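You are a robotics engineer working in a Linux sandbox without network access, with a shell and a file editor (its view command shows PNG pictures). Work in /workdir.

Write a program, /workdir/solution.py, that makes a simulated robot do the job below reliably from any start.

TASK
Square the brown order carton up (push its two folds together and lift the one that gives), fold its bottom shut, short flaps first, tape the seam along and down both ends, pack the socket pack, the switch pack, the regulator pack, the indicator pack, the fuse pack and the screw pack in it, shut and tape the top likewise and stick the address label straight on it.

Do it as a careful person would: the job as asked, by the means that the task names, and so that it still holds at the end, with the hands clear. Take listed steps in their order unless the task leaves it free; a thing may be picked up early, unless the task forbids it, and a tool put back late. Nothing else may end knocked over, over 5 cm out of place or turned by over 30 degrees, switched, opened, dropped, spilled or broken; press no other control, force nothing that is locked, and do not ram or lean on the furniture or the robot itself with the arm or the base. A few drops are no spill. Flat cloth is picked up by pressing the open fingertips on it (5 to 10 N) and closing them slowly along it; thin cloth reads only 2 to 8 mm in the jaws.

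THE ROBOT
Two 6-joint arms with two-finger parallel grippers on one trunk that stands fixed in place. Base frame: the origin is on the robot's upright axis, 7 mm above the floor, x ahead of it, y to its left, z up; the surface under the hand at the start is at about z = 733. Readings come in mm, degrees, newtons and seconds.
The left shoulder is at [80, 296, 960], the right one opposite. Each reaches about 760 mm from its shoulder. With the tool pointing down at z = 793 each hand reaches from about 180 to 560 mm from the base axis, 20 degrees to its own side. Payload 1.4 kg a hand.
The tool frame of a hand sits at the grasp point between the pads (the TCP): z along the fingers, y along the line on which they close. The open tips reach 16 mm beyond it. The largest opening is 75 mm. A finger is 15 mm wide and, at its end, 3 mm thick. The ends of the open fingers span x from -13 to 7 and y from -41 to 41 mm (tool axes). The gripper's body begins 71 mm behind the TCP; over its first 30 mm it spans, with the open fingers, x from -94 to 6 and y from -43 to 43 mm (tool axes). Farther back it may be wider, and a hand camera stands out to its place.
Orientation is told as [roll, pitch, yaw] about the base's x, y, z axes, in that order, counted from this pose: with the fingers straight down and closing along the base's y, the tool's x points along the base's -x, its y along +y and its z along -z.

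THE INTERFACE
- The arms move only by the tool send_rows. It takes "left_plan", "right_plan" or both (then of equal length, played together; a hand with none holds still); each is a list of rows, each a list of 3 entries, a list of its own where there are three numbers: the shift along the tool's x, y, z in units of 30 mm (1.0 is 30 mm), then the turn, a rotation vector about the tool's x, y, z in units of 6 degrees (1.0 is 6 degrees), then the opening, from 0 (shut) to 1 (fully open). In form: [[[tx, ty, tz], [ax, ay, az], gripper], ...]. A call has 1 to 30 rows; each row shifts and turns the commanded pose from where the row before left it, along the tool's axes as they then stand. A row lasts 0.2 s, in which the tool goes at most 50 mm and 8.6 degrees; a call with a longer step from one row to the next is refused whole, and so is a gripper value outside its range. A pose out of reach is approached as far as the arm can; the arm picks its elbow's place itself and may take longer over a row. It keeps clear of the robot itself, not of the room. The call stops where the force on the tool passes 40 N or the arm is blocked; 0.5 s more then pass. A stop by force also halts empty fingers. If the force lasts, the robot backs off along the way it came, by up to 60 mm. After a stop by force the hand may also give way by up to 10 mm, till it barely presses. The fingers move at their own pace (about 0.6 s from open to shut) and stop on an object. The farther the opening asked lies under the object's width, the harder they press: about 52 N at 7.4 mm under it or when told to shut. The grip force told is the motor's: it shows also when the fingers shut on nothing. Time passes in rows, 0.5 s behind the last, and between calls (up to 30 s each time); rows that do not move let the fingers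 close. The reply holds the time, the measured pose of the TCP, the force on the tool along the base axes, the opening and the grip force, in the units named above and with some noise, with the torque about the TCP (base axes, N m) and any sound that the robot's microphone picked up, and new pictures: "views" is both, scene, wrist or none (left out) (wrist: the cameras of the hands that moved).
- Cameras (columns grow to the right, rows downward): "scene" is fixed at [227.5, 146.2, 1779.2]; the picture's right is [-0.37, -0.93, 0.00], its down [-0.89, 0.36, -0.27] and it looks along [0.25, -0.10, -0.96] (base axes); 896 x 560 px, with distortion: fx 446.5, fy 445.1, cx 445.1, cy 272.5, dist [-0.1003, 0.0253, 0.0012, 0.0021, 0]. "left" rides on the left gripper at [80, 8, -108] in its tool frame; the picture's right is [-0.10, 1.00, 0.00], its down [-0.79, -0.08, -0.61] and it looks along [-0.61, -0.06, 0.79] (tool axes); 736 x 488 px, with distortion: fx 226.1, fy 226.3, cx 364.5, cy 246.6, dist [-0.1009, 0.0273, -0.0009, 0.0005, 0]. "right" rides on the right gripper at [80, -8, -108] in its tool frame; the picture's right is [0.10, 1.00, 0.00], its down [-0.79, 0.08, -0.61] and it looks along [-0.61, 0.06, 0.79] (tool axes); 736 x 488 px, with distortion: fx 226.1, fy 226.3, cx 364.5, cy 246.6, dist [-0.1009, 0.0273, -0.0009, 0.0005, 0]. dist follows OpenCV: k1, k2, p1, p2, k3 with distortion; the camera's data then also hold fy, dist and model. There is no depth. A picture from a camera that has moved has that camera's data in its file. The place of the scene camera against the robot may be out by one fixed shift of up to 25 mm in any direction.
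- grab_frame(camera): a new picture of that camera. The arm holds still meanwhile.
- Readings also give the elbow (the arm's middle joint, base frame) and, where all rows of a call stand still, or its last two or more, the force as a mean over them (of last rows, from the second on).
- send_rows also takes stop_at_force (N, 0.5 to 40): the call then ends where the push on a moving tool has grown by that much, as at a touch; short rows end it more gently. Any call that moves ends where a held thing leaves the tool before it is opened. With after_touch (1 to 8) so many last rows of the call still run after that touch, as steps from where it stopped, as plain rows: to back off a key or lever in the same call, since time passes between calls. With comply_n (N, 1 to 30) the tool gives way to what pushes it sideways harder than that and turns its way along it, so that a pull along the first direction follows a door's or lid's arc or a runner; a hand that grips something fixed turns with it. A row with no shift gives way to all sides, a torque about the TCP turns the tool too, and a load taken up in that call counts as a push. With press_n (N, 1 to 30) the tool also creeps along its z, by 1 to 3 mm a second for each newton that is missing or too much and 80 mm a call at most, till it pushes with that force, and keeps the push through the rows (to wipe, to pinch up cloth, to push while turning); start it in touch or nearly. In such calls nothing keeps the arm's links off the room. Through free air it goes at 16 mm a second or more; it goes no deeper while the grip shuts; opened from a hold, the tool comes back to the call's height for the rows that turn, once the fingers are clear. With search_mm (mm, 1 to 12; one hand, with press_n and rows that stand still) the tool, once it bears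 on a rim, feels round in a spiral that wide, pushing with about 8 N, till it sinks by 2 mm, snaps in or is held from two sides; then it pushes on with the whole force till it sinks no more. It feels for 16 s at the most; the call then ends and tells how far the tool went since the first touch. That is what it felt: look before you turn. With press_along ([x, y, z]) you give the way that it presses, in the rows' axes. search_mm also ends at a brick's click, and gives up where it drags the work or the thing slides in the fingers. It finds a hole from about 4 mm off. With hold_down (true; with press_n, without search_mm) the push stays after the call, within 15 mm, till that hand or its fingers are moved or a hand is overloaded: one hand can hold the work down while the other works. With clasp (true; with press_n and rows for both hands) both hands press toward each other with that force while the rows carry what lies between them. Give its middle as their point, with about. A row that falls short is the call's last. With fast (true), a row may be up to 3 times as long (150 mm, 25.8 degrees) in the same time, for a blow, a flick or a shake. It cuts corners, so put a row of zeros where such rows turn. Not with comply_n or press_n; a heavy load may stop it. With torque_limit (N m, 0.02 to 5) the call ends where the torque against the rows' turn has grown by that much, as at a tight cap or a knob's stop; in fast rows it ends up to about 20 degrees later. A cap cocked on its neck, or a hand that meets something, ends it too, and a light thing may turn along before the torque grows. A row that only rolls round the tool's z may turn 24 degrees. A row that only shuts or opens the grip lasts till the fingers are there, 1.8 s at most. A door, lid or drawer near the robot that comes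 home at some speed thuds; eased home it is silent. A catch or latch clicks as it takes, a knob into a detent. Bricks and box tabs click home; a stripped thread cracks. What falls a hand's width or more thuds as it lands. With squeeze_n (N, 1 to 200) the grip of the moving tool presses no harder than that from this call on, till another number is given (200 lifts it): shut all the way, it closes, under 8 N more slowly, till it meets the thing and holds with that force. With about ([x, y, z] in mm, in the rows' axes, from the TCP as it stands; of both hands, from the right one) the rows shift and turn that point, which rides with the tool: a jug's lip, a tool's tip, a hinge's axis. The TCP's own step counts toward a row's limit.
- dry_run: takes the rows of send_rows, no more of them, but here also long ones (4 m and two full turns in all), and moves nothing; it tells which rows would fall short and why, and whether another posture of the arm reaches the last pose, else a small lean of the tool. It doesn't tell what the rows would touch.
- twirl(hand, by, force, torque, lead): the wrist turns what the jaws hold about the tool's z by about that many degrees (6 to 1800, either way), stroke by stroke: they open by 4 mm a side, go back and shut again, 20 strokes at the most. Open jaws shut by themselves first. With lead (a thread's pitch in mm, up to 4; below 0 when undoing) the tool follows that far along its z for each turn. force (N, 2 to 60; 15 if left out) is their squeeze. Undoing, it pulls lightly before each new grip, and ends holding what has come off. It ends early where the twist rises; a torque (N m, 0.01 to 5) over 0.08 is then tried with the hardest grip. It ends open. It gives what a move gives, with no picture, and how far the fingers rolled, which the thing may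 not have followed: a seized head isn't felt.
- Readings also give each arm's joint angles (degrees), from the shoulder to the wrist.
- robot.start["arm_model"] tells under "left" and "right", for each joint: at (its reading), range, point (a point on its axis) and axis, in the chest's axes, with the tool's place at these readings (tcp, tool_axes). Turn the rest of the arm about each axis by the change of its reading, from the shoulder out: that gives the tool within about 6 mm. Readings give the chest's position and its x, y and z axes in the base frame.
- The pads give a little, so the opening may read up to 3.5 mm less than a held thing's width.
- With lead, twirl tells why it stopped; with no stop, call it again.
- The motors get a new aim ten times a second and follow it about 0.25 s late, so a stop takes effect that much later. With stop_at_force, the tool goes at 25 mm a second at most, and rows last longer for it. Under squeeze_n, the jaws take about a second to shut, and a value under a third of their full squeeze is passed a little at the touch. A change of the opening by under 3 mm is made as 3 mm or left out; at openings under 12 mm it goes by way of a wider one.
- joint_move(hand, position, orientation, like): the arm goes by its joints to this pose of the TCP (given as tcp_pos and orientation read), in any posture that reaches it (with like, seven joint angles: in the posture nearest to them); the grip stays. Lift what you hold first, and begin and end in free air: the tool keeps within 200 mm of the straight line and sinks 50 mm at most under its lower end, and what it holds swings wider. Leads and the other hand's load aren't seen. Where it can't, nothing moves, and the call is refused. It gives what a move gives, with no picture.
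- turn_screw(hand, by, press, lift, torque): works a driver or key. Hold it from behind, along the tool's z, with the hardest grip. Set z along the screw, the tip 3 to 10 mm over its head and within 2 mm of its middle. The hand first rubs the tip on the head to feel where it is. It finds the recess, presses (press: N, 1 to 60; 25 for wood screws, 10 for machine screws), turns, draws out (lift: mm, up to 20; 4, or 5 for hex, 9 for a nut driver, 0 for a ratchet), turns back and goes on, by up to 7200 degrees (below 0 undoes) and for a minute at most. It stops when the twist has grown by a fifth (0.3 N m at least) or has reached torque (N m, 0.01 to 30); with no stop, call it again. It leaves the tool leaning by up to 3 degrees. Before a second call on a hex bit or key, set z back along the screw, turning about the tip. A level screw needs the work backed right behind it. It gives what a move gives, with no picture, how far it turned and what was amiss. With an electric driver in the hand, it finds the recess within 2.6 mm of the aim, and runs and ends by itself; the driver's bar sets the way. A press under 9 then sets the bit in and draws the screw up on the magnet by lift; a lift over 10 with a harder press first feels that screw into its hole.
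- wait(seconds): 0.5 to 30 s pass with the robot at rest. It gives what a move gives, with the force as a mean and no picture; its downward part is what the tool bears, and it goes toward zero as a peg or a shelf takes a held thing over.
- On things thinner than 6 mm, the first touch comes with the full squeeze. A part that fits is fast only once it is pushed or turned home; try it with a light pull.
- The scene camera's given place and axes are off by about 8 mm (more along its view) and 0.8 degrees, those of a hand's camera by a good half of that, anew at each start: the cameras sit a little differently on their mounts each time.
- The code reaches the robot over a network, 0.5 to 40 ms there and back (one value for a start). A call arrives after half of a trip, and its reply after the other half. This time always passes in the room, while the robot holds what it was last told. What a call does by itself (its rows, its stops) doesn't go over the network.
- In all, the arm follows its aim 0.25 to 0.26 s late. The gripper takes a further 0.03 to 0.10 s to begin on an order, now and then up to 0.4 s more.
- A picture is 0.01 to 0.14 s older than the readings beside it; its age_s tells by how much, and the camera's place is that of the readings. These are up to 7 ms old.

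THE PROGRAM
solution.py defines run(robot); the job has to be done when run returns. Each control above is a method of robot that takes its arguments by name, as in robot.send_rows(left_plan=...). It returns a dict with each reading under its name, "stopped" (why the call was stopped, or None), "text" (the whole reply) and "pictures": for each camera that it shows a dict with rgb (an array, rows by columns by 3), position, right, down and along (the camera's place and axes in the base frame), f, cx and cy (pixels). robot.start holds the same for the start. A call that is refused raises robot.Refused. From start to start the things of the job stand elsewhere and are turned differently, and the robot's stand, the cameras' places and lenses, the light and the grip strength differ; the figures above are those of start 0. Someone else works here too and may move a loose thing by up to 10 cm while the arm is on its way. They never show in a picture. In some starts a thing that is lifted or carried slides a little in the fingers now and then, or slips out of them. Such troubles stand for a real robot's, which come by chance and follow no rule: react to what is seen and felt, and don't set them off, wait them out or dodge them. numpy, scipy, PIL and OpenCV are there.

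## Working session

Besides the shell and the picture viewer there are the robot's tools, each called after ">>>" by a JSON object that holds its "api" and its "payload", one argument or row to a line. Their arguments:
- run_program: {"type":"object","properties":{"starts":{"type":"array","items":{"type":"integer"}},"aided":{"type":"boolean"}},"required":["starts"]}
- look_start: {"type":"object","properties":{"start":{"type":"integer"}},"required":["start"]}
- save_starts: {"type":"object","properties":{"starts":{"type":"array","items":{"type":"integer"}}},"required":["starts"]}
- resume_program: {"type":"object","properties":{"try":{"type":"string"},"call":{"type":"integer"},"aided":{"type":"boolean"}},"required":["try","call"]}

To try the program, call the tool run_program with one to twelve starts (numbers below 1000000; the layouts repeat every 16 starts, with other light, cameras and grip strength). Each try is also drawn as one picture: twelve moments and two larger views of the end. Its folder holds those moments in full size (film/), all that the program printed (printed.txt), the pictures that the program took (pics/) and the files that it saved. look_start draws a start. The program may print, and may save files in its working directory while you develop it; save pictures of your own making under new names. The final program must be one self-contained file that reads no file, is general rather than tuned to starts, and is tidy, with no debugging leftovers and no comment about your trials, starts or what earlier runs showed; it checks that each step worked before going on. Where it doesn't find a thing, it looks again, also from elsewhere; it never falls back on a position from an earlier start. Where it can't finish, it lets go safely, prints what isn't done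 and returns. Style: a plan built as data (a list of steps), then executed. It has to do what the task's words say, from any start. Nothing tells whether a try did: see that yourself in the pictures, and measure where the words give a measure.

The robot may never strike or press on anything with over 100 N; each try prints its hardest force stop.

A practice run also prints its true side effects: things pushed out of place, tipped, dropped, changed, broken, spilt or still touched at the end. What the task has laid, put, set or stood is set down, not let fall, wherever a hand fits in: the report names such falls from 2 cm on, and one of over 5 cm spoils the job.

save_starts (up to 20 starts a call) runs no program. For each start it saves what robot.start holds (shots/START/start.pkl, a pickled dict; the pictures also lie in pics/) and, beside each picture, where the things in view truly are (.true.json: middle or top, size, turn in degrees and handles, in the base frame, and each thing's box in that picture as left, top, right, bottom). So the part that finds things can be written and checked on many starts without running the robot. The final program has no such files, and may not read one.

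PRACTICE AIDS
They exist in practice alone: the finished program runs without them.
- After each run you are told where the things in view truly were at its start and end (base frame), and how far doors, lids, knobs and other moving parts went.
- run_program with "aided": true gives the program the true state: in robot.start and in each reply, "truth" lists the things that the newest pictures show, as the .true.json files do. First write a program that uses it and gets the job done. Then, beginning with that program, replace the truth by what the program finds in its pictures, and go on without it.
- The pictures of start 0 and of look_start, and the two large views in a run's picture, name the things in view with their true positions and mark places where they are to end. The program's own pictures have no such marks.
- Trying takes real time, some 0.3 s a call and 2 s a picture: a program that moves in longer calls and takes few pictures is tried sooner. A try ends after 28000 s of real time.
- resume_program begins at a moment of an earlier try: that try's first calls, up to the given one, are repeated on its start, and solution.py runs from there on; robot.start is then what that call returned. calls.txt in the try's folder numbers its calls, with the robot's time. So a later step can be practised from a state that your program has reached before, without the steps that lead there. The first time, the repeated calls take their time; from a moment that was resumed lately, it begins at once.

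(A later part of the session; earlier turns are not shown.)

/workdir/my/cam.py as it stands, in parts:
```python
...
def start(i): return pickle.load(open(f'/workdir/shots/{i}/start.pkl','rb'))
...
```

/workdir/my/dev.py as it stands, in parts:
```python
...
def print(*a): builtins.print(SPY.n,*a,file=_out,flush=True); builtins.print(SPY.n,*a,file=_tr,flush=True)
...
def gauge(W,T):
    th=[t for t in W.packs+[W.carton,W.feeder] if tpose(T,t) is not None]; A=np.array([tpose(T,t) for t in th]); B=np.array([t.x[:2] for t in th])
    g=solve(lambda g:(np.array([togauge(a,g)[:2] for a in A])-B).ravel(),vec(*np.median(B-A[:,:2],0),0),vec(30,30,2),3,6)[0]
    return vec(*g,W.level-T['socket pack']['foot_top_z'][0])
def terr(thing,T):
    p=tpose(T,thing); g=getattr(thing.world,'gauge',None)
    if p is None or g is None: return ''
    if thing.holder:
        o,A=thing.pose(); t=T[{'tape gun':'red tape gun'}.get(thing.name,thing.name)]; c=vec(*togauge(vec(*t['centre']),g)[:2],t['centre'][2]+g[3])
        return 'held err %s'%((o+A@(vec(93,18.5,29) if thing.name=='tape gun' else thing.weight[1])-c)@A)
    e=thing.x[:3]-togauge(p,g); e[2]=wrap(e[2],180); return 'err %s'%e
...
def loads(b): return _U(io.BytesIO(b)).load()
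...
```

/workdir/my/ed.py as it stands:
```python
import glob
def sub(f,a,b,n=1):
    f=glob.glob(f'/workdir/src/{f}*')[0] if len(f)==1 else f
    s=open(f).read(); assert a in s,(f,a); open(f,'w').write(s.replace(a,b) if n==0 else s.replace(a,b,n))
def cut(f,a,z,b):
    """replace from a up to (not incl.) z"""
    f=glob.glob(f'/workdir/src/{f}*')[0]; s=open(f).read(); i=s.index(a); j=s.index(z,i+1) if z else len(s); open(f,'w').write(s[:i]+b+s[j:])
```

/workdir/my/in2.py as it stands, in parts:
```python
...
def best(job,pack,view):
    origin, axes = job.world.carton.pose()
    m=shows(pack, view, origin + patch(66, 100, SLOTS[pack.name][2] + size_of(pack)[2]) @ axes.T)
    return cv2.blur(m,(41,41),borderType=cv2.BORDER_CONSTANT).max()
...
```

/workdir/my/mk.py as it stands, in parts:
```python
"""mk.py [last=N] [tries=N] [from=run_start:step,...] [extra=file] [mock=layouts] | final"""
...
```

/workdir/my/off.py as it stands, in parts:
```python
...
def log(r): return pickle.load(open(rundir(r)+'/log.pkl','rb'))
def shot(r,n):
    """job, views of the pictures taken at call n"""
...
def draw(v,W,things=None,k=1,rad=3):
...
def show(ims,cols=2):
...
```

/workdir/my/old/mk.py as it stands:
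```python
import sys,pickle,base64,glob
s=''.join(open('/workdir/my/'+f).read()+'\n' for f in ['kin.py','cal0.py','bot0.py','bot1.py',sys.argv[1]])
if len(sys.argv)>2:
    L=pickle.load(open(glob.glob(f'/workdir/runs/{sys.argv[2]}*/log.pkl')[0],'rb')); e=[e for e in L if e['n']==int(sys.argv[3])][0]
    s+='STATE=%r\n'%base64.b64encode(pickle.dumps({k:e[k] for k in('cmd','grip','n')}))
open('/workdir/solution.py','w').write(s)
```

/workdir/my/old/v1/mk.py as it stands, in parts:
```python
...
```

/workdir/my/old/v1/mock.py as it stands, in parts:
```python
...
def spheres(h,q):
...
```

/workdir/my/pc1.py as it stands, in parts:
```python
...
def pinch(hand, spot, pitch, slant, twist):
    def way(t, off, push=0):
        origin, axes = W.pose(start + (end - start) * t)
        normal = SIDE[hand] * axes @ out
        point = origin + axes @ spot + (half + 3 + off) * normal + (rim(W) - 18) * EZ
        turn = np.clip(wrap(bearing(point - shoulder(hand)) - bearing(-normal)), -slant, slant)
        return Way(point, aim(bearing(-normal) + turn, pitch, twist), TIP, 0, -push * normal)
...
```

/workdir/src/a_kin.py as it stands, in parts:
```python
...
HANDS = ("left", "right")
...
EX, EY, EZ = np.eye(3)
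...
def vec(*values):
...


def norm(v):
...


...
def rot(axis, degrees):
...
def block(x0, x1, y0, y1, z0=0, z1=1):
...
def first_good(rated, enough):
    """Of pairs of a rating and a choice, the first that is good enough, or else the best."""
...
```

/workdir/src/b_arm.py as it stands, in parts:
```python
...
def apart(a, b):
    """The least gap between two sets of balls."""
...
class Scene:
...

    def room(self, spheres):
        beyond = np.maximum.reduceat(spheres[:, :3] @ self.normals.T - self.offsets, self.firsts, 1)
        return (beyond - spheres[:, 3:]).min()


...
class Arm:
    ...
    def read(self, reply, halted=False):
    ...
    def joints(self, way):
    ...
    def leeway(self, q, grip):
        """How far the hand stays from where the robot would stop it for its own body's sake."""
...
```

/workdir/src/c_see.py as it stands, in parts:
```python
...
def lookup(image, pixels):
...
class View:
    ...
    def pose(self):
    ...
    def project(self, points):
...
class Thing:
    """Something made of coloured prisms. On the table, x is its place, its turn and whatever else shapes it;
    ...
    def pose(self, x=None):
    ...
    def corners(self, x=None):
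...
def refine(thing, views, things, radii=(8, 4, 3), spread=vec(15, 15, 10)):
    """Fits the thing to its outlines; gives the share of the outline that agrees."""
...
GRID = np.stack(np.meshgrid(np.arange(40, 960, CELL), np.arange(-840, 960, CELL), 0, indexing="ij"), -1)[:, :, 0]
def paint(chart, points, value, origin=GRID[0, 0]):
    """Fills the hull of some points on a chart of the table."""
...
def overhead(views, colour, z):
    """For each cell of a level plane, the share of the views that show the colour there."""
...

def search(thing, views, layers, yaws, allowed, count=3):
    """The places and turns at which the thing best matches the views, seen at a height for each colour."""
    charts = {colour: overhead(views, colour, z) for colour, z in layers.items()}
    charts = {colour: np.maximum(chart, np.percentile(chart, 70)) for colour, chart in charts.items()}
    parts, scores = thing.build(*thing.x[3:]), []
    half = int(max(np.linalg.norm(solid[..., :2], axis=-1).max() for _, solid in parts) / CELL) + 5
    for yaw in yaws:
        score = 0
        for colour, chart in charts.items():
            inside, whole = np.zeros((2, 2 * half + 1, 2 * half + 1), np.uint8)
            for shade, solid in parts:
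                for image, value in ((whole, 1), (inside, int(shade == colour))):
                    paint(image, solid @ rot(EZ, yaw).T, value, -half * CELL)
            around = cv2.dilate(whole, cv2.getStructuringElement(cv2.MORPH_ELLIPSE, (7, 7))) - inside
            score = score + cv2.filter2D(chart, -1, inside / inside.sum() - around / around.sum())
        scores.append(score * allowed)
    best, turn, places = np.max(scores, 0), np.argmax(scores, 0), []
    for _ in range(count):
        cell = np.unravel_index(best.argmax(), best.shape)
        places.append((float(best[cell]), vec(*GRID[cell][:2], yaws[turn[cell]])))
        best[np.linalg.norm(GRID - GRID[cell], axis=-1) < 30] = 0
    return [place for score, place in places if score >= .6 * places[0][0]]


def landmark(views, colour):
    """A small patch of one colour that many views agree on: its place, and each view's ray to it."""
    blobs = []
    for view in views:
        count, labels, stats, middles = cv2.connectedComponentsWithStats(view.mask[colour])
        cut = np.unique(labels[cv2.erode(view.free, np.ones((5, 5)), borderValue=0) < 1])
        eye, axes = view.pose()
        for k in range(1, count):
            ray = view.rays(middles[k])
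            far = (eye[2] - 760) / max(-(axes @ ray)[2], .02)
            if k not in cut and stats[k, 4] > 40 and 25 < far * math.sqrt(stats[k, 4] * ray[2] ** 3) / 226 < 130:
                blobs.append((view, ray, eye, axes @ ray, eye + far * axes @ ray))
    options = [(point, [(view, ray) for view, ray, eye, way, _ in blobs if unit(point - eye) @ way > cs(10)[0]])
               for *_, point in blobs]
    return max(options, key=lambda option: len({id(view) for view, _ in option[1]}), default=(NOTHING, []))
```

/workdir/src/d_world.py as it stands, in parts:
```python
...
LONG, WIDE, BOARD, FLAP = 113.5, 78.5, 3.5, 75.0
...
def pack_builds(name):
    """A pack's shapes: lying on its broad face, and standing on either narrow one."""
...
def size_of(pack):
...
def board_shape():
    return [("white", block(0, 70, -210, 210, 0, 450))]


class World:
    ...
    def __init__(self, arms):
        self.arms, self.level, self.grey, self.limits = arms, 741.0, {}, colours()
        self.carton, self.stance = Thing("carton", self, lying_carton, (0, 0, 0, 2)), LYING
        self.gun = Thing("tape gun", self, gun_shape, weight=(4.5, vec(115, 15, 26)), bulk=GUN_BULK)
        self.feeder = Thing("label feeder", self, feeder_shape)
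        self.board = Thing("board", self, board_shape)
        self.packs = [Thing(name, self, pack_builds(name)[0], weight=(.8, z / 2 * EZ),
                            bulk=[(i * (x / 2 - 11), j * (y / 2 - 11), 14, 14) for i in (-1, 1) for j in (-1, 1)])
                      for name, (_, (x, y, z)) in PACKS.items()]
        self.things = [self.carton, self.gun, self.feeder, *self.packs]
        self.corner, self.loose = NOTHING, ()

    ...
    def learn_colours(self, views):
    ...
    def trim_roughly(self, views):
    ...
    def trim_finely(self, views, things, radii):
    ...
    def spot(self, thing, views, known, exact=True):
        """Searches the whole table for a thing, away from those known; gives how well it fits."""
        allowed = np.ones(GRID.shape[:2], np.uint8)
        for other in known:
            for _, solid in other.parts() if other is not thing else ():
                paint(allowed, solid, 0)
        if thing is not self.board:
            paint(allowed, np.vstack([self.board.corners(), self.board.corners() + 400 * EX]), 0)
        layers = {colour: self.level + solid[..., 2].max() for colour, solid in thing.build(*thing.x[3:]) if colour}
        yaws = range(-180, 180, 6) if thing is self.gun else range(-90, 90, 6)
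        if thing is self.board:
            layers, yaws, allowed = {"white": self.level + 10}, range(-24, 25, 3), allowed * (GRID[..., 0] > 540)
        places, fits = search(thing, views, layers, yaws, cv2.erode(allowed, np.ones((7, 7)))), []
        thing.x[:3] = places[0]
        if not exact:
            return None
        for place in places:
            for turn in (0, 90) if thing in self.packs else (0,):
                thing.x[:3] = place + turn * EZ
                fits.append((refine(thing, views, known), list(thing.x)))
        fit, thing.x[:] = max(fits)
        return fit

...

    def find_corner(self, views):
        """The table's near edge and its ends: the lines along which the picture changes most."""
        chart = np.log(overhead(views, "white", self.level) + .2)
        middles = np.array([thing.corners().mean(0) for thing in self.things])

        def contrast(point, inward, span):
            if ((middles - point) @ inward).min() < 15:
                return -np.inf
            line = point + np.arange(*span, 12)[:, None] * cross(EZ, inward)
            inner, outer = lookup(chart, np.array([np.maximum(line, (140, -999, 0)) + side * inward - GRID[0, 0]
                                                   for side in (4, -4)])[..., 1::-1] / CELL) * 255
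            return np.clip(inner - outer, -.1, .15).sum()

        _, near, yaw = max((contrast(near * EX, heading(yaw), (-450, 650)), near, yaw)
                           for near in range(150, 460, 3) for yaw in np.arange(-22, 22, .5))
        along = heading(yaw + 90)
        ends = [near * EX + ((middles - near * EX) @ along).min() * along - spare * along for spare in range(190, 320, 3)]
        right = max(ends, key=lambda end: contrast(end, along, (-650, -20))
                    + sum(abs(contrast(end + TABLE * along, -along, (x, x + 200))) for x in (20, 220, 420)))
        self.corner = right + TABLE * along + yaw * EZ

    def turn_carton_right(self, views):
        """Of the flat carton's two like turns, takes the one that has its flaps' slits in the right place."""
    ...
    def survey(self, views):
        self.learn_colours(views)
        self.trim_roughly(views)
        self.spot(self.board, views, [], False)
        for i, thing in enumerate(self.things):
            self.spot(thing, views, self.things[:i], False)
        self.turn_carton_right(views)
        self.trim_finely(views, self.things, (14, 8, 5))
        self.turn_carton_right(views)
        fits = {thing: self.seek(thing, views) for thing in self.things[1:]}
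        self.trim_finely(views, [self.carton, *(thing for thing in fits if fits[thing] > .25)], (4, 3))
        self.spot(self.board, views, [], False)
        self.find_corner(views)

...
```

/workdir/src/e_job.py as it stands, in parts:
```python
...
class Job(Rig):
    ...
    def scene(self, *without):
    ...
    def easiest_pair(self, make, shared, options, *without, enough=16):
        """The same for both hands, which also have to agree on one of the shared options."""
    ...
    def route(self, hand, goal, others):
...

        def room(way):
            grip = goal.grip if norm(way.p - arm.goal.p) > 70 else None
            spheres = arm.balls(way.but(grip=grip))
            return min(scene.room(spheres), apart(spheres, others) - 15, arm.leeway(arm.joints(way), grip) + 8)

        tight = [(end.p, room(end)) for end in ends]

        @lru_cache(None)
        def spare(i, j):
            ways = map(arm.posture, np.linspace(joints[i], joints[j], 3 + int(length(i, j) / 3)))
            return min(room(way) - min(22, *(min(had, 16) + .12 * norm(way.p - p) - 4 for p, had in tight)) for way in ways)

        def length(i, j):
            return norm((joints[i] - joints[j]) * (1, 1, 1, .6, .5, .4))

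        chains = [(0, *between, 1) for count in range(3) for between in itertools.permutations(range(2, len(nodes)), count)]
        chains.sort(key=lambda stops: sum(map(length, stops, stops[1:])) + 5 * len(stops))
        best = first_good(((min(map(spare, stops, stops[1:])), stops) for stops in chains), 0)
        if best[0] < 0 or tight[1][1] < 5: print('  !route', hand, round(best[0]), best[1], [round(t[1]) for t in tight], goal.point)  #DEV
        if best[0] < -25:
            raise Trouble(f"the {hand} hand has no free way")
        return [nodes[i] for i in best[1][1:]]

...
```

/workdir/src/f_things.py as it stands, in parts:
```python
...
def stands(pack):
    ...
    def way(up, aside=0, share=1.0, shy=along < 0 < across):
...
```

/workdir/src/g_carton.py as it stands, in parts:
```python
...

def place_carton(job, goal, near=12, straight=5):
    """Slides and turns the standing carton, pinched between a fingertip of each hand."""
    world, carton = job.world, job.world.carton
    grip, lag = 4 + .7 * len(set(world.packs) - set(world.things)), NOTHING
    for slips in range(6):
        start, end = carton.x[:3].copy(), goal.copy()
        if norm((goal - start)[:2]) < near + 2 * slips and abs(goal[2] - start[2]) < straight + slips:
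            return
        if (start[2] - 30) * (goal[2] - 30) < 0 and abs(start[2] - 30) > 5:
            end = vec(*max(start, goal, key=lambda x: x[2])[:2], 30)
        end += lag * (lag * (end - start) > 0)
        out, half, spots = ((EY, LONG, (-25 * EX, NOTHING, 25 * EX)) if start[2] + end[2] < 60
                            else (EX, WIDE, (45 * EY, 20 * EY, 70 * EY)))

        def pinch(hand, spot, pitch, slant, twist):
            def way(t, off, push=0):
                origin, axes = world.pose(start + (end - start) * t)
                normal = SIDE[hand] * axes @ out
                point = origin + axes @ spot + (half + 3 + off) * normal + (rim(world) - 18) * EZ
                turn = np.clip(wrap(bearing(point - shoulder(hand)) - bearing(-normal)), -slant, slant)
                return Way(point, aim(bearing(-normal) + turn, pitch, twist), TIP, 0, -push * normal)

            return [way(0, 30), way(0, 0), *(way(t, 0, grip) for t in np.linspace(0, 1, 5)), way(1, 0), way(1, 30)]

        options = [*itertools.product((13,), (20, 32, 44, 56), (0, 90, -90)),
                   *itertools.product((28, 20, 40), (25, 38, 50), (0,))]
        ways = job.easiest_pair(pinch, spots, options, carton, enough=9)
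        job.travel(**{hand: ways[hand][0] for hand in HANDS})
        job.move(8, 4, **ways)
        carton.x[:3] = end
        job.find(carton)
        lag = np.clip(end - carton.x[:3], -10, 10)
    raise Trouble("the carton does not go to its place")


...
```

```bash
cd /workdir/my && cat t4.py; grep -n "gauge" ../runs/092_start108/out.txt; cat ma.sh
```

```text
from off import *
import off
for s in map(int,sys.argv[1:]):
    t0=time.time(); A,V,T=load(s); W=World(A); W.survey(V); W.gauge=gauge(W,T)
    print(s,'%ds'%(time.time()-t0),W.gauge,max(abs(int(v)) for t in W.things for v in terr(t,T)[5:-1].split()),[p.name for p in W.packs if stands(p)],*['%.2f'%refine(t,V,W.things) for t in W.things[1:]],flush=True)
2:29   gauge [2 -3 -0 2] corner [249 686 2] station [425 10 0] [0 -0 -0] [1 2 -0] [-0 1 -0] [-1 0 -1] [1 -1 1] [0 0 -0] [-0 -0 1] [0 0 0] [156 -549 2]
#!/bin/bash
# mock on all layouts, two at once
cd /workdir/my; python3 mk.py tries=3 "$@" || exit 1
export OMP_NUM_THREADS=1 N=60
timeout 560 python3 mock.py 0 1 2 3 4 5 6 7 > /tmp/ma0.txt 2>&1 & timeout 560 python3 mock.py 8 9 10 11 12 13 14 15 > /tmp/ma1.txt 2>&1; wait
cat /tmp/ma0.txt /tmp/ma1.txt | grep -vE "slot|park |draw |l20|l5-c|l6-c|l8-c|l9-c|r4-c|r5-c|took|down |stage|route right -[1-5] |== end" | tr '\n' ' ' | sed 's/--- layout/\n/g; s/  */ /g' | cut -c1-${W:-330}
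```

```bash
cd /workdir && grep -h "see carton" runs/083_start46/trace.txt | awk '$1>=325&&$1<=352' | cut -c1-90;  grep -h "see carton" runs/085_start60/trace.txt | awk '$1>=170&&$1<=262'| cut -c1-90; grep -h "see carton" runs/086_start71/trace.txt | awk '$1>=170&&$1<=266'| cut -c1-90; cat > my/sv1.py <<'E'
from off import *
def surv(r):
    S=[e['n'] for e in log(r)['shots']][:14]; V=[]; job=None
    for n in S:
        j,v=shot(r,n); job=job or j
        for w in v: w.arm=job.arm[w.arm.hand]
        V+=v
    return job,V
if __name__=='__main__':
    job,V=surv(sys.argv[1]); W=job.world
    import off
    old=off.search
    def s2(thing,*a,**k):
        P=old(thing,*a,**k)
        if 'screw' in thing.name: print(size_of(thing),P)
        return P
    off.search=s2
    W.survey(V); p=W.packs[-1]; print(p.x,size_of(p),refine(p,V,W.things))
    ims=[draw(v,W,[p],rad=0) for v in V if lookup(v.free,v.project(p.pose()[0][None,None]))[0,0]>.5][:2]
    p.build=pack_builds(p.name)[0]; p.x=vec(597,279,53); print(refine(p,V,W.things),p.x); show(ims)
E
cd my && python3 sv1.py 092_start108
```

```text
340    see carton [433 -10 60 88 90 90 89 92] d [-1 -1 0] 0.66 err [3 -2 -0] lw87 bb90 lb9
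344    see carton [435 -2 38 88 90 90 89 90] d [2 8 8] 0.64 err [3 -5 0] lw87 bb90 lb93 rb
348    see carton [437 -2 25 88 90 90 89 90] d [2 -0 3] 0.65 err [3 -6 -0] lw87 bb90 lb93 
352    see carton [424 8 -2 88 90 90 89 90] d [1 -2 1] 0.74 err [1 -3 -1] lw87 bb90 lb93 r
177    see carton [439 -18 57 89 90 90 54 53] d [3 -2 -0] 0.76 err [6 -4 -0] lw87 bb53 lb9
247    see carton [437 -16 57 88 90 90 77 92] d [1 -0 -0] 0.59 err [2 -1 -0] lw87 bb90 lb9
251    see carton [450 -21 37 88 90 90 77 90] d [14 -4 7] 0.60 err [4 -5 -1] lw87 bb90 lb9
256    see carton [454 -20 26 88 90 90 77 90] d [4 1 3] 0.61 err [3 -4 0] lw87 bb90 lb91 r
260    see carton [420 9 -3 88 90 90 77 90] d [-1 -1 0] 0.66 err [1 -3 -0] lw87 bb90 lb91 
175    see carton [434 -3 59 89 90 90 54 59] d [1 -1 0] 0.56 err [1 -1 1] lw87 bb53 lb92 r
182    see carton [438 -7 58 89 90 90 54 59] d [5 -4 -1] 0.73 err [6 -4 0] lw87 bb53 lb92 
252    see carton [434 -3 59 88 90 90 90 91] d [1 0 -0] 0.55 err [2 -0 0] lw87 bb90 lb92 r
256    see carton [446 -6 36 88 90 90 90 90] d [12 -3 6] 0.64 err [4 -6 -1] lw87 bb90 lb92
261    see carton [431 -7 30 88 90 90 90 90] d [-16 -1 7] 0.56 err [5 -5 -1] lw87 bb90 lb9
265    see carton [415 29 -1 88 90 90 90 90] d [-10 2 6] 0.66 err [2 -2 -0] lw87 bb90 lb92
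(40, 55, 30) [array([708, -68, 0]), array([780, 4, -18]), array([772, -268, 24])]
(40, 55, 30) [array([760, -272, 60]), array([732, -56, 66]), array([744, -116, -90])]
(30, 55, 40) [array([768, -272, 18]), array([728, -52, 84]), array([768, -116, -72])]
(30, 40, 55) [array([764, -120, -84]), array([764, -260, -84]), array([792, -276, -12])]
[754 -269 52] (40, 55, 30) 0.17265160427735876
0.8122495739877021 [596 279 53]
```

```bash
cd /workdir/my && cat > sv2.py <<'E'
from sv1 import *
import off,inspect
job,V=surv(sys.argv[1]); W=job.world; W.survey(V); print(W.board.x); p=W.packs[-1]; p.build=pack_builds(p.name)[0]
src=open('/workdir/src/c_see.py').read(); src=src[src.index('def search'):src.index('def landmark')].replace('count=3','count=12').replace('    return [place for score','    print([(round(s,2),q) for s,q in places])\n    return [place for score')
exec(src,vars(off)); print(W.spot(p,V,W.things),p.x)
c=overhead(V,'white',W.level+30); im=cv2.cvtColor(np.uint8(np.clip(c*255,0,255)),cv2.COLOR_GRAY2RGB)
m=np.zeros(c.shape,np.uint8); paint(m,W.board.corners(),1); im[m>0,0]=255
show([cv2.resize(im[::-1,::-1],None,fx=2,fy=2)],1)
E
python3 sv2.py 092_start108
```

```text
[720 -96 6]
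[(0.37, array([596, 280, 48])), (0.11, array([620, 260, 48])), (0.09, array([568, 292, 72])), (0.06, array([280, 624, 0])), (0.06, array([284, 492, 0])), (0.04, array([284, 460, 0])), (0.04, array([280, 592, 0])), (0.04, array([412, 288, 0])), (0.04, array([624, 292, -60])), (0.04, array([284, 524, 0])), (0.04, array([688, 40, -48])), (0.04, array([592, 312, 0]))]
0.8121537257386605 [596 279 53]
```

View /workdir/my/m.png

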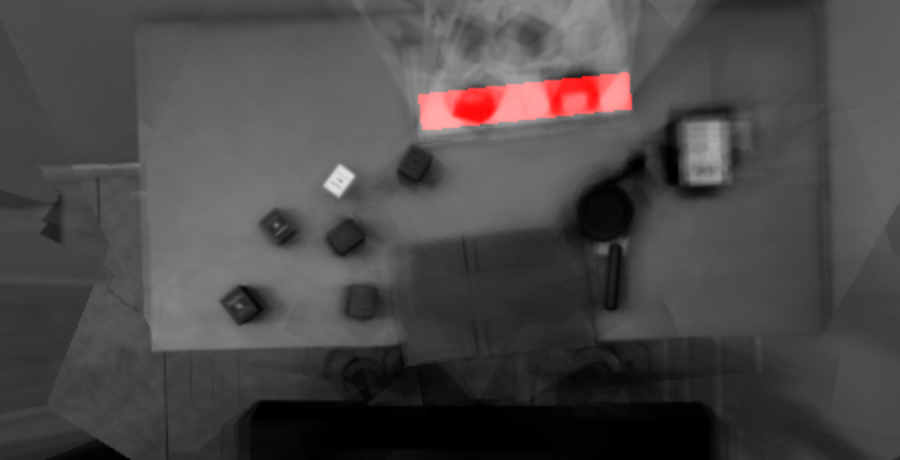

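```bash
cd /workdir/my && cat > sv3.py <<'E'
from sv1 import *
import off
src=open('/workdir/src/c_see.py').read(); src=src[src.index('def search'):src.index('def landmark')].replace('def search','def search2').replace('< 30]','< 130]').replace('return [place for score, place in places if score >= .6 * places[0][0]]','return places')
exec(src,vars(off))
runs=[d.split('/')[-2] for d in sorted(glob.glob('/workdir/runs/08[57]_*/log.pkl')+glob.glob('/workdir/runs/092*/log.pkl'))][int(sys.argv[1])::2]
for r in runs:
    job,V=surv(r); W=job.world; W.learn_colours(V); W.trim_roughly(V); fin=loads(log(r)['states'][0]['job']).world.board.x
    out=[]
    for depth,z in ((70,10),(160,10)):
        t=Thing('b',W,lambda:[("white", block(0, depth, -210, 210, 0, 450))])
        P=off.search2(t,V,{'white':W.level+z},range(-24,25,3),GRID[...,0]>540,2); out+=['%s %.2f/%.2f'%(P[0][1],P[0][0],P[1][0])]
    print(int(r.split('start')[1])%16,r,fin,*out,flush=True)
E
export OMP_NUM_THREADS=1; (timeout 560 python3 sv3.py 0 > /tmp/a0 2>&1 & timeout 560 python3 sv3.py 1 > /tmp/a1 2>&1; wait); cat /tmp/a0 /tmp/a1 | sort -n
```

```text
0 087_start80 [696 -132 0] [680 -128 0] 0.08/0.06 [680 -128 0] 0.07/0.07
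1 085_start49 [752 -36 0] [740 -36 0] 0.09/0.07 [740 -36 0] 0.08/0.07
1 087_start65 [752 -36 0] [748 -36 0] 0.13/0.10 [748 -36 0] 0.11/0.10
2 085_start50 [696 16 -6] [684 20 -6] 0.10/0.08 [684 24 -6] 0.08/0.08
2 087_start82 [696 16 -6] [684 20 -6] 0.12/0.09 [696 104 -6] 0.10/0.07
3 085_start51 [672 -32 0] [776 8 6] 0.05/0.05 [672 112 0] 0.07/0.05
3 087_start67 [672 -32 0] [664 -32 3] 0.11/0.08 [664 -32 3] 0.10/0.09
4 085_start52 [700 152 12] [680 156 12] 0.11/0.09 [876 192 3] 0.10/0.09
5 085_start53 [724 196 9] [704 204 9] 0.12/0.10 [684 344 6] 0.12/0.12
6 085_start54 [688 20 6] [676 16 6] 0.08/0.07 [668 172 3] 0.07/0.07
6 087_start86 [684 20 6] [680 20 3] 0.14/0.12 [672 176 -3] 0.12/0.12
7 085_start55 [624 172 9] [604 164 9] 0.10/0.07 [604 164 9] 0.09/0.09
7 092_start103 [628 172 9] [612 172 9] 0.08/0.06 [596 312 6] 0.07/0.07
8 085_start56 [688 -80 -6] [680 -76 -6] 0.11/0.08 [688 12 -6] 0.09/0.07
9 085_start57 [668 -100 -3] [652 -88 -3] 0.13/0.10 [652 -88 -3] 0.12/0.11
9 087_start89 [668 -104 -3] [656 -88 -3] 0.09/0.07 [656 -92 -3] 0.08/0.07
10 085_start58 [772 16 0] [748 28 0] 0.11/0.09 [756 184 -6] 0.10/0.09
11 085_start59 [792 236 9] [772 236 9] 0.12/0.11 [732 364 18] 0.09/0.09
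11 087_start75 [664 168 3] [648 180 3] 0.07/0.07 [644 144 0] 0.07/0.06
12 085_start60 [720 -96 6] [708 -92 6] 0.07/0.07 [696 52 6] 0.09/0.08
12 087_start76 [720 -92 6] [704 -96 6] 0.08/0.06 [688 64 6] 0.07/0.06
12 092_start108 [720 -96 6] [592 224 24] 0.05/0.05 [680 64 6] 0.07/0.06
13 087_start61 [756 128 3] [736 124 3] 0.08/0.06 [732 276 0] 0.07/0.07
13 087_start77 [756 128 3] [740 124 3] 0.15/0.11 [740 128 3] 0.14/0.13
14 087_start78 [740 84 3] [720 88 3] 0.11/0.09 [716 88 3] 0.10/0.09
15 087_start63 [696 144 6] [680 144 6] 0.11/0.09 [680 144 6] 0.12/0.11
```

```bash
cd /workdir/my && cat > sv4.py <<'E'
from sv1 import *
r='087_start75'; job,V=surv(r); W=job.world; W.survey(V); W.board.x=vec(792,236,9)
C=W.board.corners(); k=sorted(range(len(V)),key=lambda i:-lookup(V[i].free,V[i].project(np.array([[W.board.pose()[0]+W.board.pose()[1]@(20,y,z) for y in (-200,0,200)] for z in (10,150,290)]))).sum())
print(k); show([draw(V[i],W,[W.board],rad=0) for i in k[:4]])
E
python3 sv4.py
```

```text
[14, 4, 17, 24, 12, 0, 15, 23, 2, 16, 25, 27, 3, 22, 10, 13, 5, 11, 18, 1, 9, 6, 7, 8, 19, 20, 21, 26]
```

View /workdir/my/m.png

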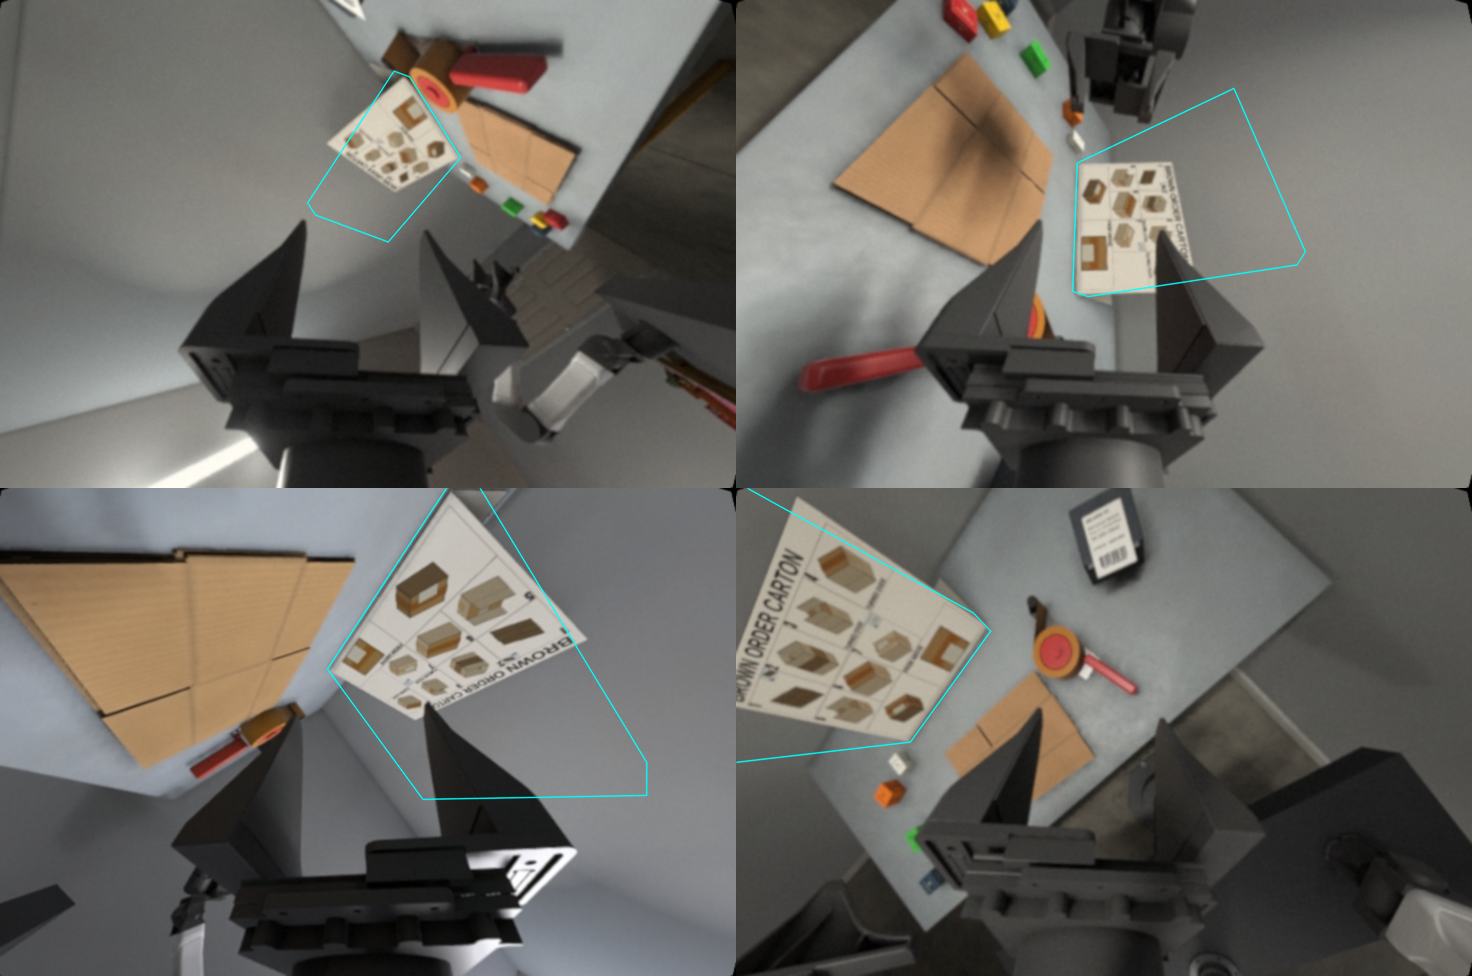

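```bash
cd /workdir/my && cat > sv4.py <<'E'
from sv1 import *
for r,x in (('087_start75',(792,236,9)),('092_start108',(720,-96,6)),('085_start55',(624,172,9))):
    job,V=surv(r); W=job.world; W.survey(V)
    def plate(lean,w,h,z): return [("white", block(0,2,-w,w,z,h)@rot(EY,lean).T)]
    t=Thing('b',W,plate,(*x,25,210,300,0))
    for i in range(3): f=refine(t,V,W.things,(14,8,4,3),vec(15,15,10,5,10,20,3))
    print(r,*['%.1f'%v for v in t.x],f)
E
python3 sv4.py
```

```text
087_start75 795.5 233.3 9.9 29.6 211.6 308.0 6.6 0.8155735810829745
092_start108 721.9 -93.5 7.0 29.6 211.1 307.6 5.9 0.8479687516359791
085_start55 627.3 169.4 7.9 29.8 210.1 307.2 6.3 0.8601191016079794
```

```bash
cd /workdir && cat > /tmp/e.py <<'E'
import sys; sys.path.insert(0,'/workdir/my')
from ed import *
sub('d','''    return [("white", block(0, 70, -210, 210, 0, 450))]''','''    """The board with the instructions, from the middle of its foot."""
    return [("white", block(0, 2, -211, 211, 6, 307) @ rot(EY, 30).T)]''')
sub('d','''        if thing is not self.board:
            paint(allowed, np.vstack([self.board.corners(), self.board.corners() + 400 * EX]), 0)
''','''        paint(allowed, np.vstack([self.board.corners(), self.board.corners() + 400 * EX]), 0)
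''')
sub('d','''        if thing is self.board:
            layers, yaws, allowed = {"white": self.level + 10}, range(-24, 25, 3), allowed * (GRID[..., 0] > 540)
''','')
sub('d','''    def find_corner(self''','''    def find_board(self, views, enough):
        def fit(place):
            self.board.x = place
            return refine(self.board, views, [], (20, 12, 6, 3), vec(40, 40, 10)), self.board.x

        places = search(self.board, views, {"white": self.level + 10}, range(-24, 25, 3), GRID[..., 0] > 540, 15, 60)
        self.board.x = first_good(map(fit, places), enough)[1]

    def find_corner(self''')
sub('d','''        self.trim_roughly(views)
        self.spot(self.board, views, [], False)
''','''        self.trim_roughly(views)
        self.find_board(views, .3)
''')
sub('d','''        fits = {thing: self.seek''','''        self.find_board(views, .6)
        fits = {thing: self.seek''')
sub('d','''        self.spot(self.board, views, [], False)
        self.find_corner''','''        self.find_corner''')
sub('c','allowed, count=3):','allowed, count=3, spacing=30):')
sub('c','axis=-1) < 30] = 0','axis=-1) < spacing] = 0')
E
python3 /tmp/e.py && cd my && cat > sv3.py <<'E'
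from sv1 import *
import off
runs=[d.split('/')[-2] for d in sorted(glob.glob('/workdir/runs/08[57]_*/log.pkl')+glob.glob('/workdir/runs/092*/log.pkl'))][int(sys.argv[1])::2]
old=off.refine
def rf(t,*a,**k):
    f=old(t,*a,**k)
    if t.name=='board': F.append('%.2f'%f)
    return f
off.refine=rf
for r in runs:
    job,V=surv(r); W=job.world; W.learn_colours(V); W.trim_roughly(V); fin=loads(log(r)['states'][0]['job']).world.board.x
    F=[]; t0=time.time(); W.find_board(V,.3)
    print(int(r.split('start')[1])%16,r,fin,W.board.x,'%.0fs'%(time.time()-t0),*F,flush=True)
E
export OMP_NUM_THREADS=1; (timeout 560 python3 sv3.py 0 > /tmp/a0 2>&1 & timeout 560 python3 sv3.py 1 > /tmp/a1 2>&1; wait); cat /tmp/a0 /tmp/a1 | sort -n
```

```text
0 087_start80 [696 -132 0] [685 -125 -3] 0s 0.30
1 085_start49 [752 -36 0] [750 -35 1] 0s 0.41
1 087_start65 [752 -36 0] [751 -33 1] 0s 0.64
2 085_start50 [696 16 -6] [693 19 -5] 2s 0.28 0.22 0.18 0.20 0.07 0.21
2 087_start82 [696 16 -6] [703 13 -6] 1s 0.22 0.36
3 085_start51 [672 -32 0] [672 -38 0] 2s 0.17 0.23 0.22 0.09 0.08 0.12 0.15 0.14 0.39
3 087_start67 [672 -32 0] [670 -30 1] 1s 0.50
4 085_start52 [700 152 12] [697 155 13] 1s 0.12 0.31
5 085_start53 [724 196 9] [720 201 13] 1s 0.28 0.13 0.13 0.14 0.11
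6 085_start54 [688 20 6] [685 17 4] 1s 0.19 0.54
6 087_start86 [684 20 6] [693 24 4] 1s 0.27 0.19 0.49
7 085_start55 [624 172 9] [606 130 5] 2s 0.18 0.13 0.13 0.12 0.12 0.13 0.10 0.18
7 092_start103 [628 172 9] [621 169 9] 2s 0.21 0.14 0.14 0.11 0.15 0.14 0.15 0.09 0.12 0.09
8 085_start56 [688 -80 -6] [687 -78 -6] 1s 0.21 0.43
9 085_start57 [668 -100 -3] [659 -88 -7] 1s 0.24 0.18 0.14 0.17
9 087_start89 [668 -104 -3] [661 -86 -6] 1s 0.23 0.13 0.17 0.09 0.18
10 085_start58 [772 16 0] [774 26 0] 2s 0.27 0.12 0.15 0.15 0.11 0.10 0.10 0.15 0.13
11 085_start59 [792 236 9] [786 230 13] 1s 0.17 0.32
11 087_start75 [664 168 3] [737 401 14] 3s 0.04 0.07 0.13 0.16 0.05 0.05 0.04 0.05 0.03 0.04 0.15 0.03 0.04
12 085_start60 [720 -96 6] [722 -93 5] 3s 0.11 0.12 0.19 0.09 0.09 0.12 0.09 0.08 0.09 0.12 0.08 0.17
12 087_start76 [720 -92 6] [709 -96 5] 2s 0.12 0.18 0.29 0.04 0.13 0.06 0.24 0.03
12 092_start108 [720 -96 6] [701 -97 2] 3s 0.10 0.09 0.15 0.12 0.08 0.09 0.16 0.09 0.04 0.06 0.09 0.07 0.10 0.07 0.10
13 087_start61 [756 128 3] [752 123 5] 1s 0.14 0.31
13 087_start77 [756 128 3] [753 123 3] 0s 0.35
14 087_start78 [740 84 3] [742 83 3] 1s 0.29 0.14 0.13 0.13 0.12 0.12
15 087_start63 [696 144 6] [689 134 7] 0s 0.40
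```

```bash
cd /workdir/my && cat > sv3.py <<'E'
from sv1 import *
import off
src=open('/workdir/src/c_see.py').read(); src=src[src.index('def search'):src.index('def landmark')].replace('def search','def search2').replace('return [place for score, place in places if score >= .6 * places[0][0]]','return places')
exec(src,vars(off))
runs=[d.split('/')[-2] for d in sorted(glob.glob('/workdir/runs/08[57]_*/log.pkl')+glob.glob('/workdir/runs/092*/log.pkl'))][int(sys.argv[1])::2]
for r in runs:
    job,V=surv(r); W=job.world; W.learn_colours(V); F=loads(log(r)['states'][0]['job']); W.level=F.world.level
    for h in HANDS: job.arm[h].trim=F.arm[h].trim
    out=[]
    for parts,layers in (([("white", block(0, 70, -211, 211))],{'white':10}),([("brown", block(0, 110, -190, 190))],{'brown':90}),([("white", block(0, 70, -211, 211)),("brown", block(0, 110, -190, 190))],{'white':10,'brown':90})):
        t=Thing('b',W,lambda:parts)
        P=off.search2(t,V,{k:W.level+z for k,z in layers.items()},range(-24,25,3),GRID[...,0]>560,2,130); W.board.x=P[0][1]
        f=[refine(W.board, V, [], (20, 12, 6, 3), vec(40, 40, 10)) for _ in range(2)]
        out+=['%s %.2f/%.2f f%.1f %.1f |'%(P[0][1]-F.world.board.x,P[0][0],P[1][0],*f)]
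    print(int(r.split('start')[1])%16,r[4:],*out,flush=True)
E
export OMP_NUM_THREADS=1; (timeout 560 python3 sv3.py 0 > /tmp/a0 2>&1 & timeout 560 python3 sv3.py 1 > /tmp/a1 2>&1; wait); cat /tmp/a0 /tmp/a1 | sort -n | sed 's/0\././g'
```

```text
0 start80 [0 0 0] .10/.08 f.8 .8 | [-76 -12 -3] .18/.12 f.8 .8 | [-52 0 -15] .19/.16 f.8 .8 |
1 start49 [0 0 0] .10/.07 f.8 .8 | [-68 -12 -3] .19/.12 f.8 .8 | [-60 -4 -12] .22/.16 f.8 .8 |
1 start65 [0 4 0] .14/.10 f.7 .7 | [-72 12 -3] .18/.12 f.7 .7 | [-100 200 24] .22/.20 f.1 .2 |
2 start50 [0 0 0] .11/.08 f.8 .8 | [76 64 0] .20/.18 f.1 .8 | [76 48 3] .18/.18 f.3 .8 |
2 start82 [0 0 0] .13/.09 f.8 .8 | [-72 -12 -3] .18/.11 f.8 .8 | [-48 12 -15] .20/.18 f.8 .8 |
3 start51 [0 4 0] .09/.07 f.8 .8 | [64 56 3] .24/.16 f.4 .8 | [36 20 -12] .24/.19 f.8 .8 |
3 start67 [0 0 0] .13/.10 f.8 .8 | [64 56 3] .21/.17 f.2 .8 | [64 -4 9] .22/.22 f.8 .8 |
4 start52 [0 0 0] .13/.10 f.8 .8 | [52 92 -3] .18/.17 f.1 .8 | [-48 -344 -36] .22/.21 f.0 .1 |
5 start53 [0 0 0] .14/.11 f.8 .8 | [56 76 0] .27/.18 f.8 .8 | [64 8 6] .31/.26 f.8 .8 |
6 start54 [0 0 0] .09/.08 f.9 .9 | [-72 -44 -3] .17/.15 f.9 .9 | [-48 0 -15] .20/.17 f.9 .9 |
6 start86 [0 0 0] .16/.12 f.9 .9 | [-72 -40 -3] .17/.13 f.9 .9 | [-80 -156 -30] .23/.20 f.1 .2 |
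7 start103 [0 0 0] .09/.08 f.8 .8 | [-64 -44 0] .18/.13 f.8 .8 | [-64 -172 -33] .21/.18 f.1 .1 |
7 start55 [0 0 0] .11/.09 f.8 .8 | [-60 -40 0] .17/.10 f.8 .8 | [-60 -180 -33] .23/.17 f.1 .1 |
8 start56 [0 4 0] .12/.09 f.8 .8 | [-72 -8 0] .18/.12 f.8 .8 | [-56 4 12] .19/.17 f.8 .8 |
9 start57 [0 0 0] .13/.10 f.8 .8 | [-76 -24 -3] .20/.16 f.8 .8 | [-56 8 -18] .20/.18 f.8 .8 |
9 start89 [0 0 0] .09/.07 f.8 .8 | [-76 -20 -3] .19/.12 f.8 .8 | [-60 4 -15] .19/.13 f.8 .8 |
10 start58 [0 4 0] .15/.10 f.8 .8 | [64 72 -3] .24/.20 f.8 .8 | [56 8 -3] .24/.23 f.8 .8 |
11 start59 [0 -4 0] .14/.11 f.8 .8 | [-72 -36 0] .21/.17 f.8 .8 | [164 4 9] .22/.22 f.1 .2 |
11 start75 [0 0 0] .07/.07 f.1 .3 | [176 164 0] .26/.24 f.8 .8 | [292 160 -12] .28/.25 f.1 .3 |
12 start108 [0 0 0] .08/.07 f.8 .8 | [-72 -4 3] .18/.12 f.8 .8 | [-52 -172 -21] .21/.18 f.1 .1 |
12 start60 [0 0 0] .14/.10 f.8 .8 | [60 52 0] .29/.19 f.8 .8 | [64 12 3] .32/.28 f.8 .8 |
12 start76 [0 0 0] .08/.06 f.8 .8 | [-80 16 0] .17/.11 f.8 .8 | [-56 -176 -21] .23/.20 f.1 .1 |
13 start61 [0 0 0] .08/.06 f.7 .7 | [-72 -20 0] .21/.15 f.7 .7 | [-56 -8 -12] .22/.18 f.7 .7 |
13 start77 [0 0 0] .16/.11 f.7 .7 | [-76 -28 0] .21/.21 f.7 .7 | [-56 -8 -12] .23/.21 f.7 .7 |
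14 start78 [0 4 0] .12/.09 f.8 .8 | [-72 -16 0] .20/.14 f.8 .8 | [-80 -180 -27] .22/.21 f.1 .1 |
15 start63 [0 0 0] .13/.10 f.8 .8 | [-64 -20 6] .18/.15 f.8 .8 | [-76 -168 -30] .23/.21 f.1 .1 |
```

```bash
cd /workdir && cat > /tmp/e.py <<'E'
import sys; sys.path.insert(0,'/workdir/my')
from ed import *
cut('d','    def find_board','    def find_corner','''    def find_board(self, views):
        def fit(x, y):
            self.board.x = vec(x, y, 0)
            return refine(self.board, views, [], (24, 24, 20, 16, 12, 6, 3), vec(90, 90, 10)), self.board.x

        places = itertools.product((720, 620, 820), range(-300, 401, 100))
        self.board.x = first_good(itertools.starmap(fit, places), .6)[1]

''')
sub('d','''        self.find_board(views, .3)
        for i, thing in enumerate(self.things):
            self.spot(thing, views, self.things[:i], False)
        self.turn_carton_right(views)
        self.trim_finely(views, self.things, (14, 8, 5))
        self.turn_carton_right(views)
        self.find_board(views, .6)
''','''        coloured = [thing for thing in self.things if "white" not in dict(thing.parts())]
        for i, thing in enumerate(coloured):
            self.spot(thing, views, coloured[:i], False)
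        self.turn_carton_right(views)
        self.trim_finely(views, coloured, (14, 8, 5))
        self.turn_carton_right(views)
        self.find_board(views)
''')
sub('d','Thing("board", self, board_shape)','Thing("board", self, board_shape, (900, 0, 0))')
sub('c','allowed, count=3, spacing=30):','allowed, count=3):')
sub('c','axis=-1) < spacing] = 0','axis=-1) < 30] = 0')
# per-solid tolerance
sub('b','''    def room(self, spheres):
        beyond = np.maximum.reduceat(spheres[:, :3] @ self.normals.T - self.offsets, self.firsts, 1)
        return (beyond - spheres[:, 3:]).min()
''','''    def rooms(self, spheres):
        """The gap between the balls and each solid."""
        beyond = np.maximum.reduceat(spheres[:, :3] @ self.normals.T - self.offsets, self.firsts, 1)
        return (beyond - spheres[:, 3:]).min(0)

    def room(self, spheres):
        return self.rooms(spheres).min()
''')
sub('e','''        def room(way):
''','''        def rooms(way):
''')
sub('e','''            return min(scene.room(spheres), apart(spheres, others) - 15, arm.leeway(arm.joints(way), grip) + 8)

        tight = [(end.p, room(end)) for end in ends]
''','''            return vec(*scene.rooms(spheres), apart(spheres, others) - 15, arm.leeway(arm.joints(way), grip) + 8)

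        tight = [(end.p, np.minimum(rooms(end), 16) - 4) for end in ends]

        def needed(way):
            return np.minimum(22, np.min([had + .12 * norm(way.p - p) for p, had in tight], 0))
''')
sub('e','''            return min(room(way) - min(22, *(min(had, 16) + .12 * norm(way.p - p) - 4 for p, had in tight)) for way in ways)
''','''            return min((rooms(way) - needed(way)).min() for way in ways)
''')
sub('e',"if best[0] < 0 or tight[1][1] < 5: print('  !route', hand, round(best[0]), best[1], [round(t[1]) for t in tight]","if best[0] < 0 or tight[1][1].min() < 1: print('  !route', hand, round(best[0]), best[1], [round(t[1].min()) + 4 for t in tight]")
cut('g','''        if (start[2] - 30) *''','''            def way(t, off''','''        if (start[2] - CHANGE_OVER) * (goal[2] - CHANGE_OVER) < 0 and abs(start[2] - CHANGE_OVER) > 6:
            end = vec(*max(start, goal, key=lambda x: x[2])[:2], CHANGE_OVER + 4 * np.sign(goal[2] - start[2]))
        pinches = END_WALLS + LONG_WALLS if start[2] + end[2] < 2 * CHANGE_OVER else LONG_WALLS + END_WALLS
        end += lag * (lag * (end - start) > 0)

        def pinch(hand, walls, pitch, slant, twist):
            out, half, spot = walls

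''')
sub('g','''                   *itertools.product((28, 20, 40), (25, 38, 50), (0,))]
        ways = job.easiest_pair(pinch, spots, options, carton, enough=9)''','''                   *itertools.product((28, 20), (25, 38, 50), (0,)), (13, 64, 0), (20, 60, 0)]
        ways = job.easiest_pair(pinch, pinches, options, carton, enough=9)''')
sub('g','''def place_carton(job''','''# Where the carton can be pinched, and its turn at which the hands change from the end walls to the long ones.
END_WALLS = [(EY, LONG, across * EX) for across in (-25, 0, 25)]
LONG_WALLS = [(EX, WIDE, along * EY) for along in (45, 20, 70)]
CHANGE_OVER = 37


def place_carton(job''')
E
python3 /tmp/e.py && cd my && cat > sv3.py <<'E'
from sv1 import *
import off
runs=[d.split('/')[-2] for d in sorted(glob.glob('/workdir/runs/08[57]_*/log.pkl')+glob.glob('/workdir/runs/092*/log.pkl'))][int(sys.argv[1])::2]
for r in runs:
    job,V=surv(r); W=job.world; t0=time.time(); W.survey(V); T={k:v for e in log(r)['shots'][:14] for k,v in e['truth'].items()}; W.gauge=gauge(W,T)
    print(int(r.split('start')[1])%16,r[4:],'%ds'%(time.time()-t0),W.board.x,W.corner,max(abs(int(v)) for t in W.things for v in terr(t,T)[5:-1].split()),[p.name for p in W.packs if stands(p)],'%.2f'%refine(W.board,V,[]),'%.2f'%min(refine(t,V,W.things) for t in W.things[1:]),flush=True)
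E
export OMP_NUM_THREADS=1; (timeout 570 python3 sv3.py 0 > /tmp/a0 2>&1 & timeout 570 python3 sv3.py 1 > /tmp/a1 2>&1; wait); cat /tmp/a0 /tmp/a1 | sort -n | sed 's/0\././g'
```

```text
0 start80 39s [697 -128 -1] [249 674 -2] 706 [] .82 .00
1 start49 41s [752 -34 0] [-54 517 22] 836 [] .76 .08
1 start65 41s [751 -34 0] [-54 517 22] 765 [] .72 .00
2 start50 35s [696 15 -7] [295 768 -6] 2 [] .76 .62
2 start82 34s [697 15 -7] [297 768 -6] 2 [] .83 .58
3 start51 42s [677 -27 2] [221 668 -2] 137 [] .74 .57
3 start67 32s [674 -32 1] [221 665 -2] 418 [] .85 .71
4 start52 34s [704 154 11] [175 798 6] 2 [] .82 .70
5 start53 38s [726 200 10] [215 801 6] 1 [] .80 .68
6 start54 34s [689 19 4] [202 675 2] 140 [] .86 .55
6 start86 36s [687 20 5] [198 693 2] 140 [] .87 .54
7 start103 36s [626 170 7] [84 790 6] 4 [] .82 .66
7 start55 37s [623 173 8] [90 793 6] 3 [] .83 .71
8 start56 35s [691 -78 -6] [297 713 -6] 2 [] .82 .62
9 start57 36s [669 -95 -4] [238 657 -4] 328 [] .80 .15
9 start89 35s [671 -95 -4] [231 638 -4] 246 [] .80 .08
10 start58 36s [773 18 -0] [362 716 -4] 90 ['fuse pack'] .79 .09
11 start59 37s [795 233 10] [251 813 7] 2 [] .81 .71
11 start75 36s [795 234 10] [254 811 7] 1 [] .78 .63
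12 start108 32s [721 -94 7] [249 685 2] 121 [] .83 .34
12 start60 34s [720 -93 7] [249 688 2] 155 [] .83 .71
12 start76 36s [721 -93 7] [249 688 2] 142 ['socket pack'] .79 .68
13 start61 36s [761 127 3] [241 774 3] 89 ['fuse pack'] .73 .08
13 start77 37s [758 126 3] [248 779 2] 89 ['fuse pack'] .73 .06
14 start78 36s [740 87 1] [373 762 -5] 1 [] .79 .72
15 start63 43s [692 144 7] [169 803 4] 3 [] .81 .59
```

```bash
cd /workdir && bash my/ma.sh
```

```text
 0 
 1 1 high r 129 27 high r 129 
 2 1 high r 129 27 high r 129 
 3 
 4 1 high r 129 27 high r 129 
 5 1 high r 128 6 !limit left [-0 56 68 89 11 -94] [454 153 883] 9 !route right 0 (0, 3, 9, 1) [16, 16] [186 -196 1138] 27 high r 128 
 6 1 high r 126 27 high r 126 
 7 1 high r 129 15 !near r6-carton -14 27 high r 129 
 8 23 !route left -3 (0, 2, 4, 1) [16, 16] [191 189 1141] 
 9 1 high r 126 27 high r 126 
 10 1 high r 169 27 high r 169 
 11 1 high r 128 9 !route left -2 (0, 3, 4, 1) [14, 16] [214 180 1139] 27 high r 128 
 12 1 high r 129 27 high r 129 
 13 1 high r 129 9 !route right 0 (0, 6, 4, 1) [16, 16] [311 -48 905] 27 high r 129 
 14 1 high r 129 27 high r 129 
 15 1 high r 129 6 !limit left [-0 56 70 89 15 -98] [454 158 879] 13 !near r18-label feeder 1 13 !near r17-label feeder 2 14 !near r18-label feeder 1 27 high r 129 
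```

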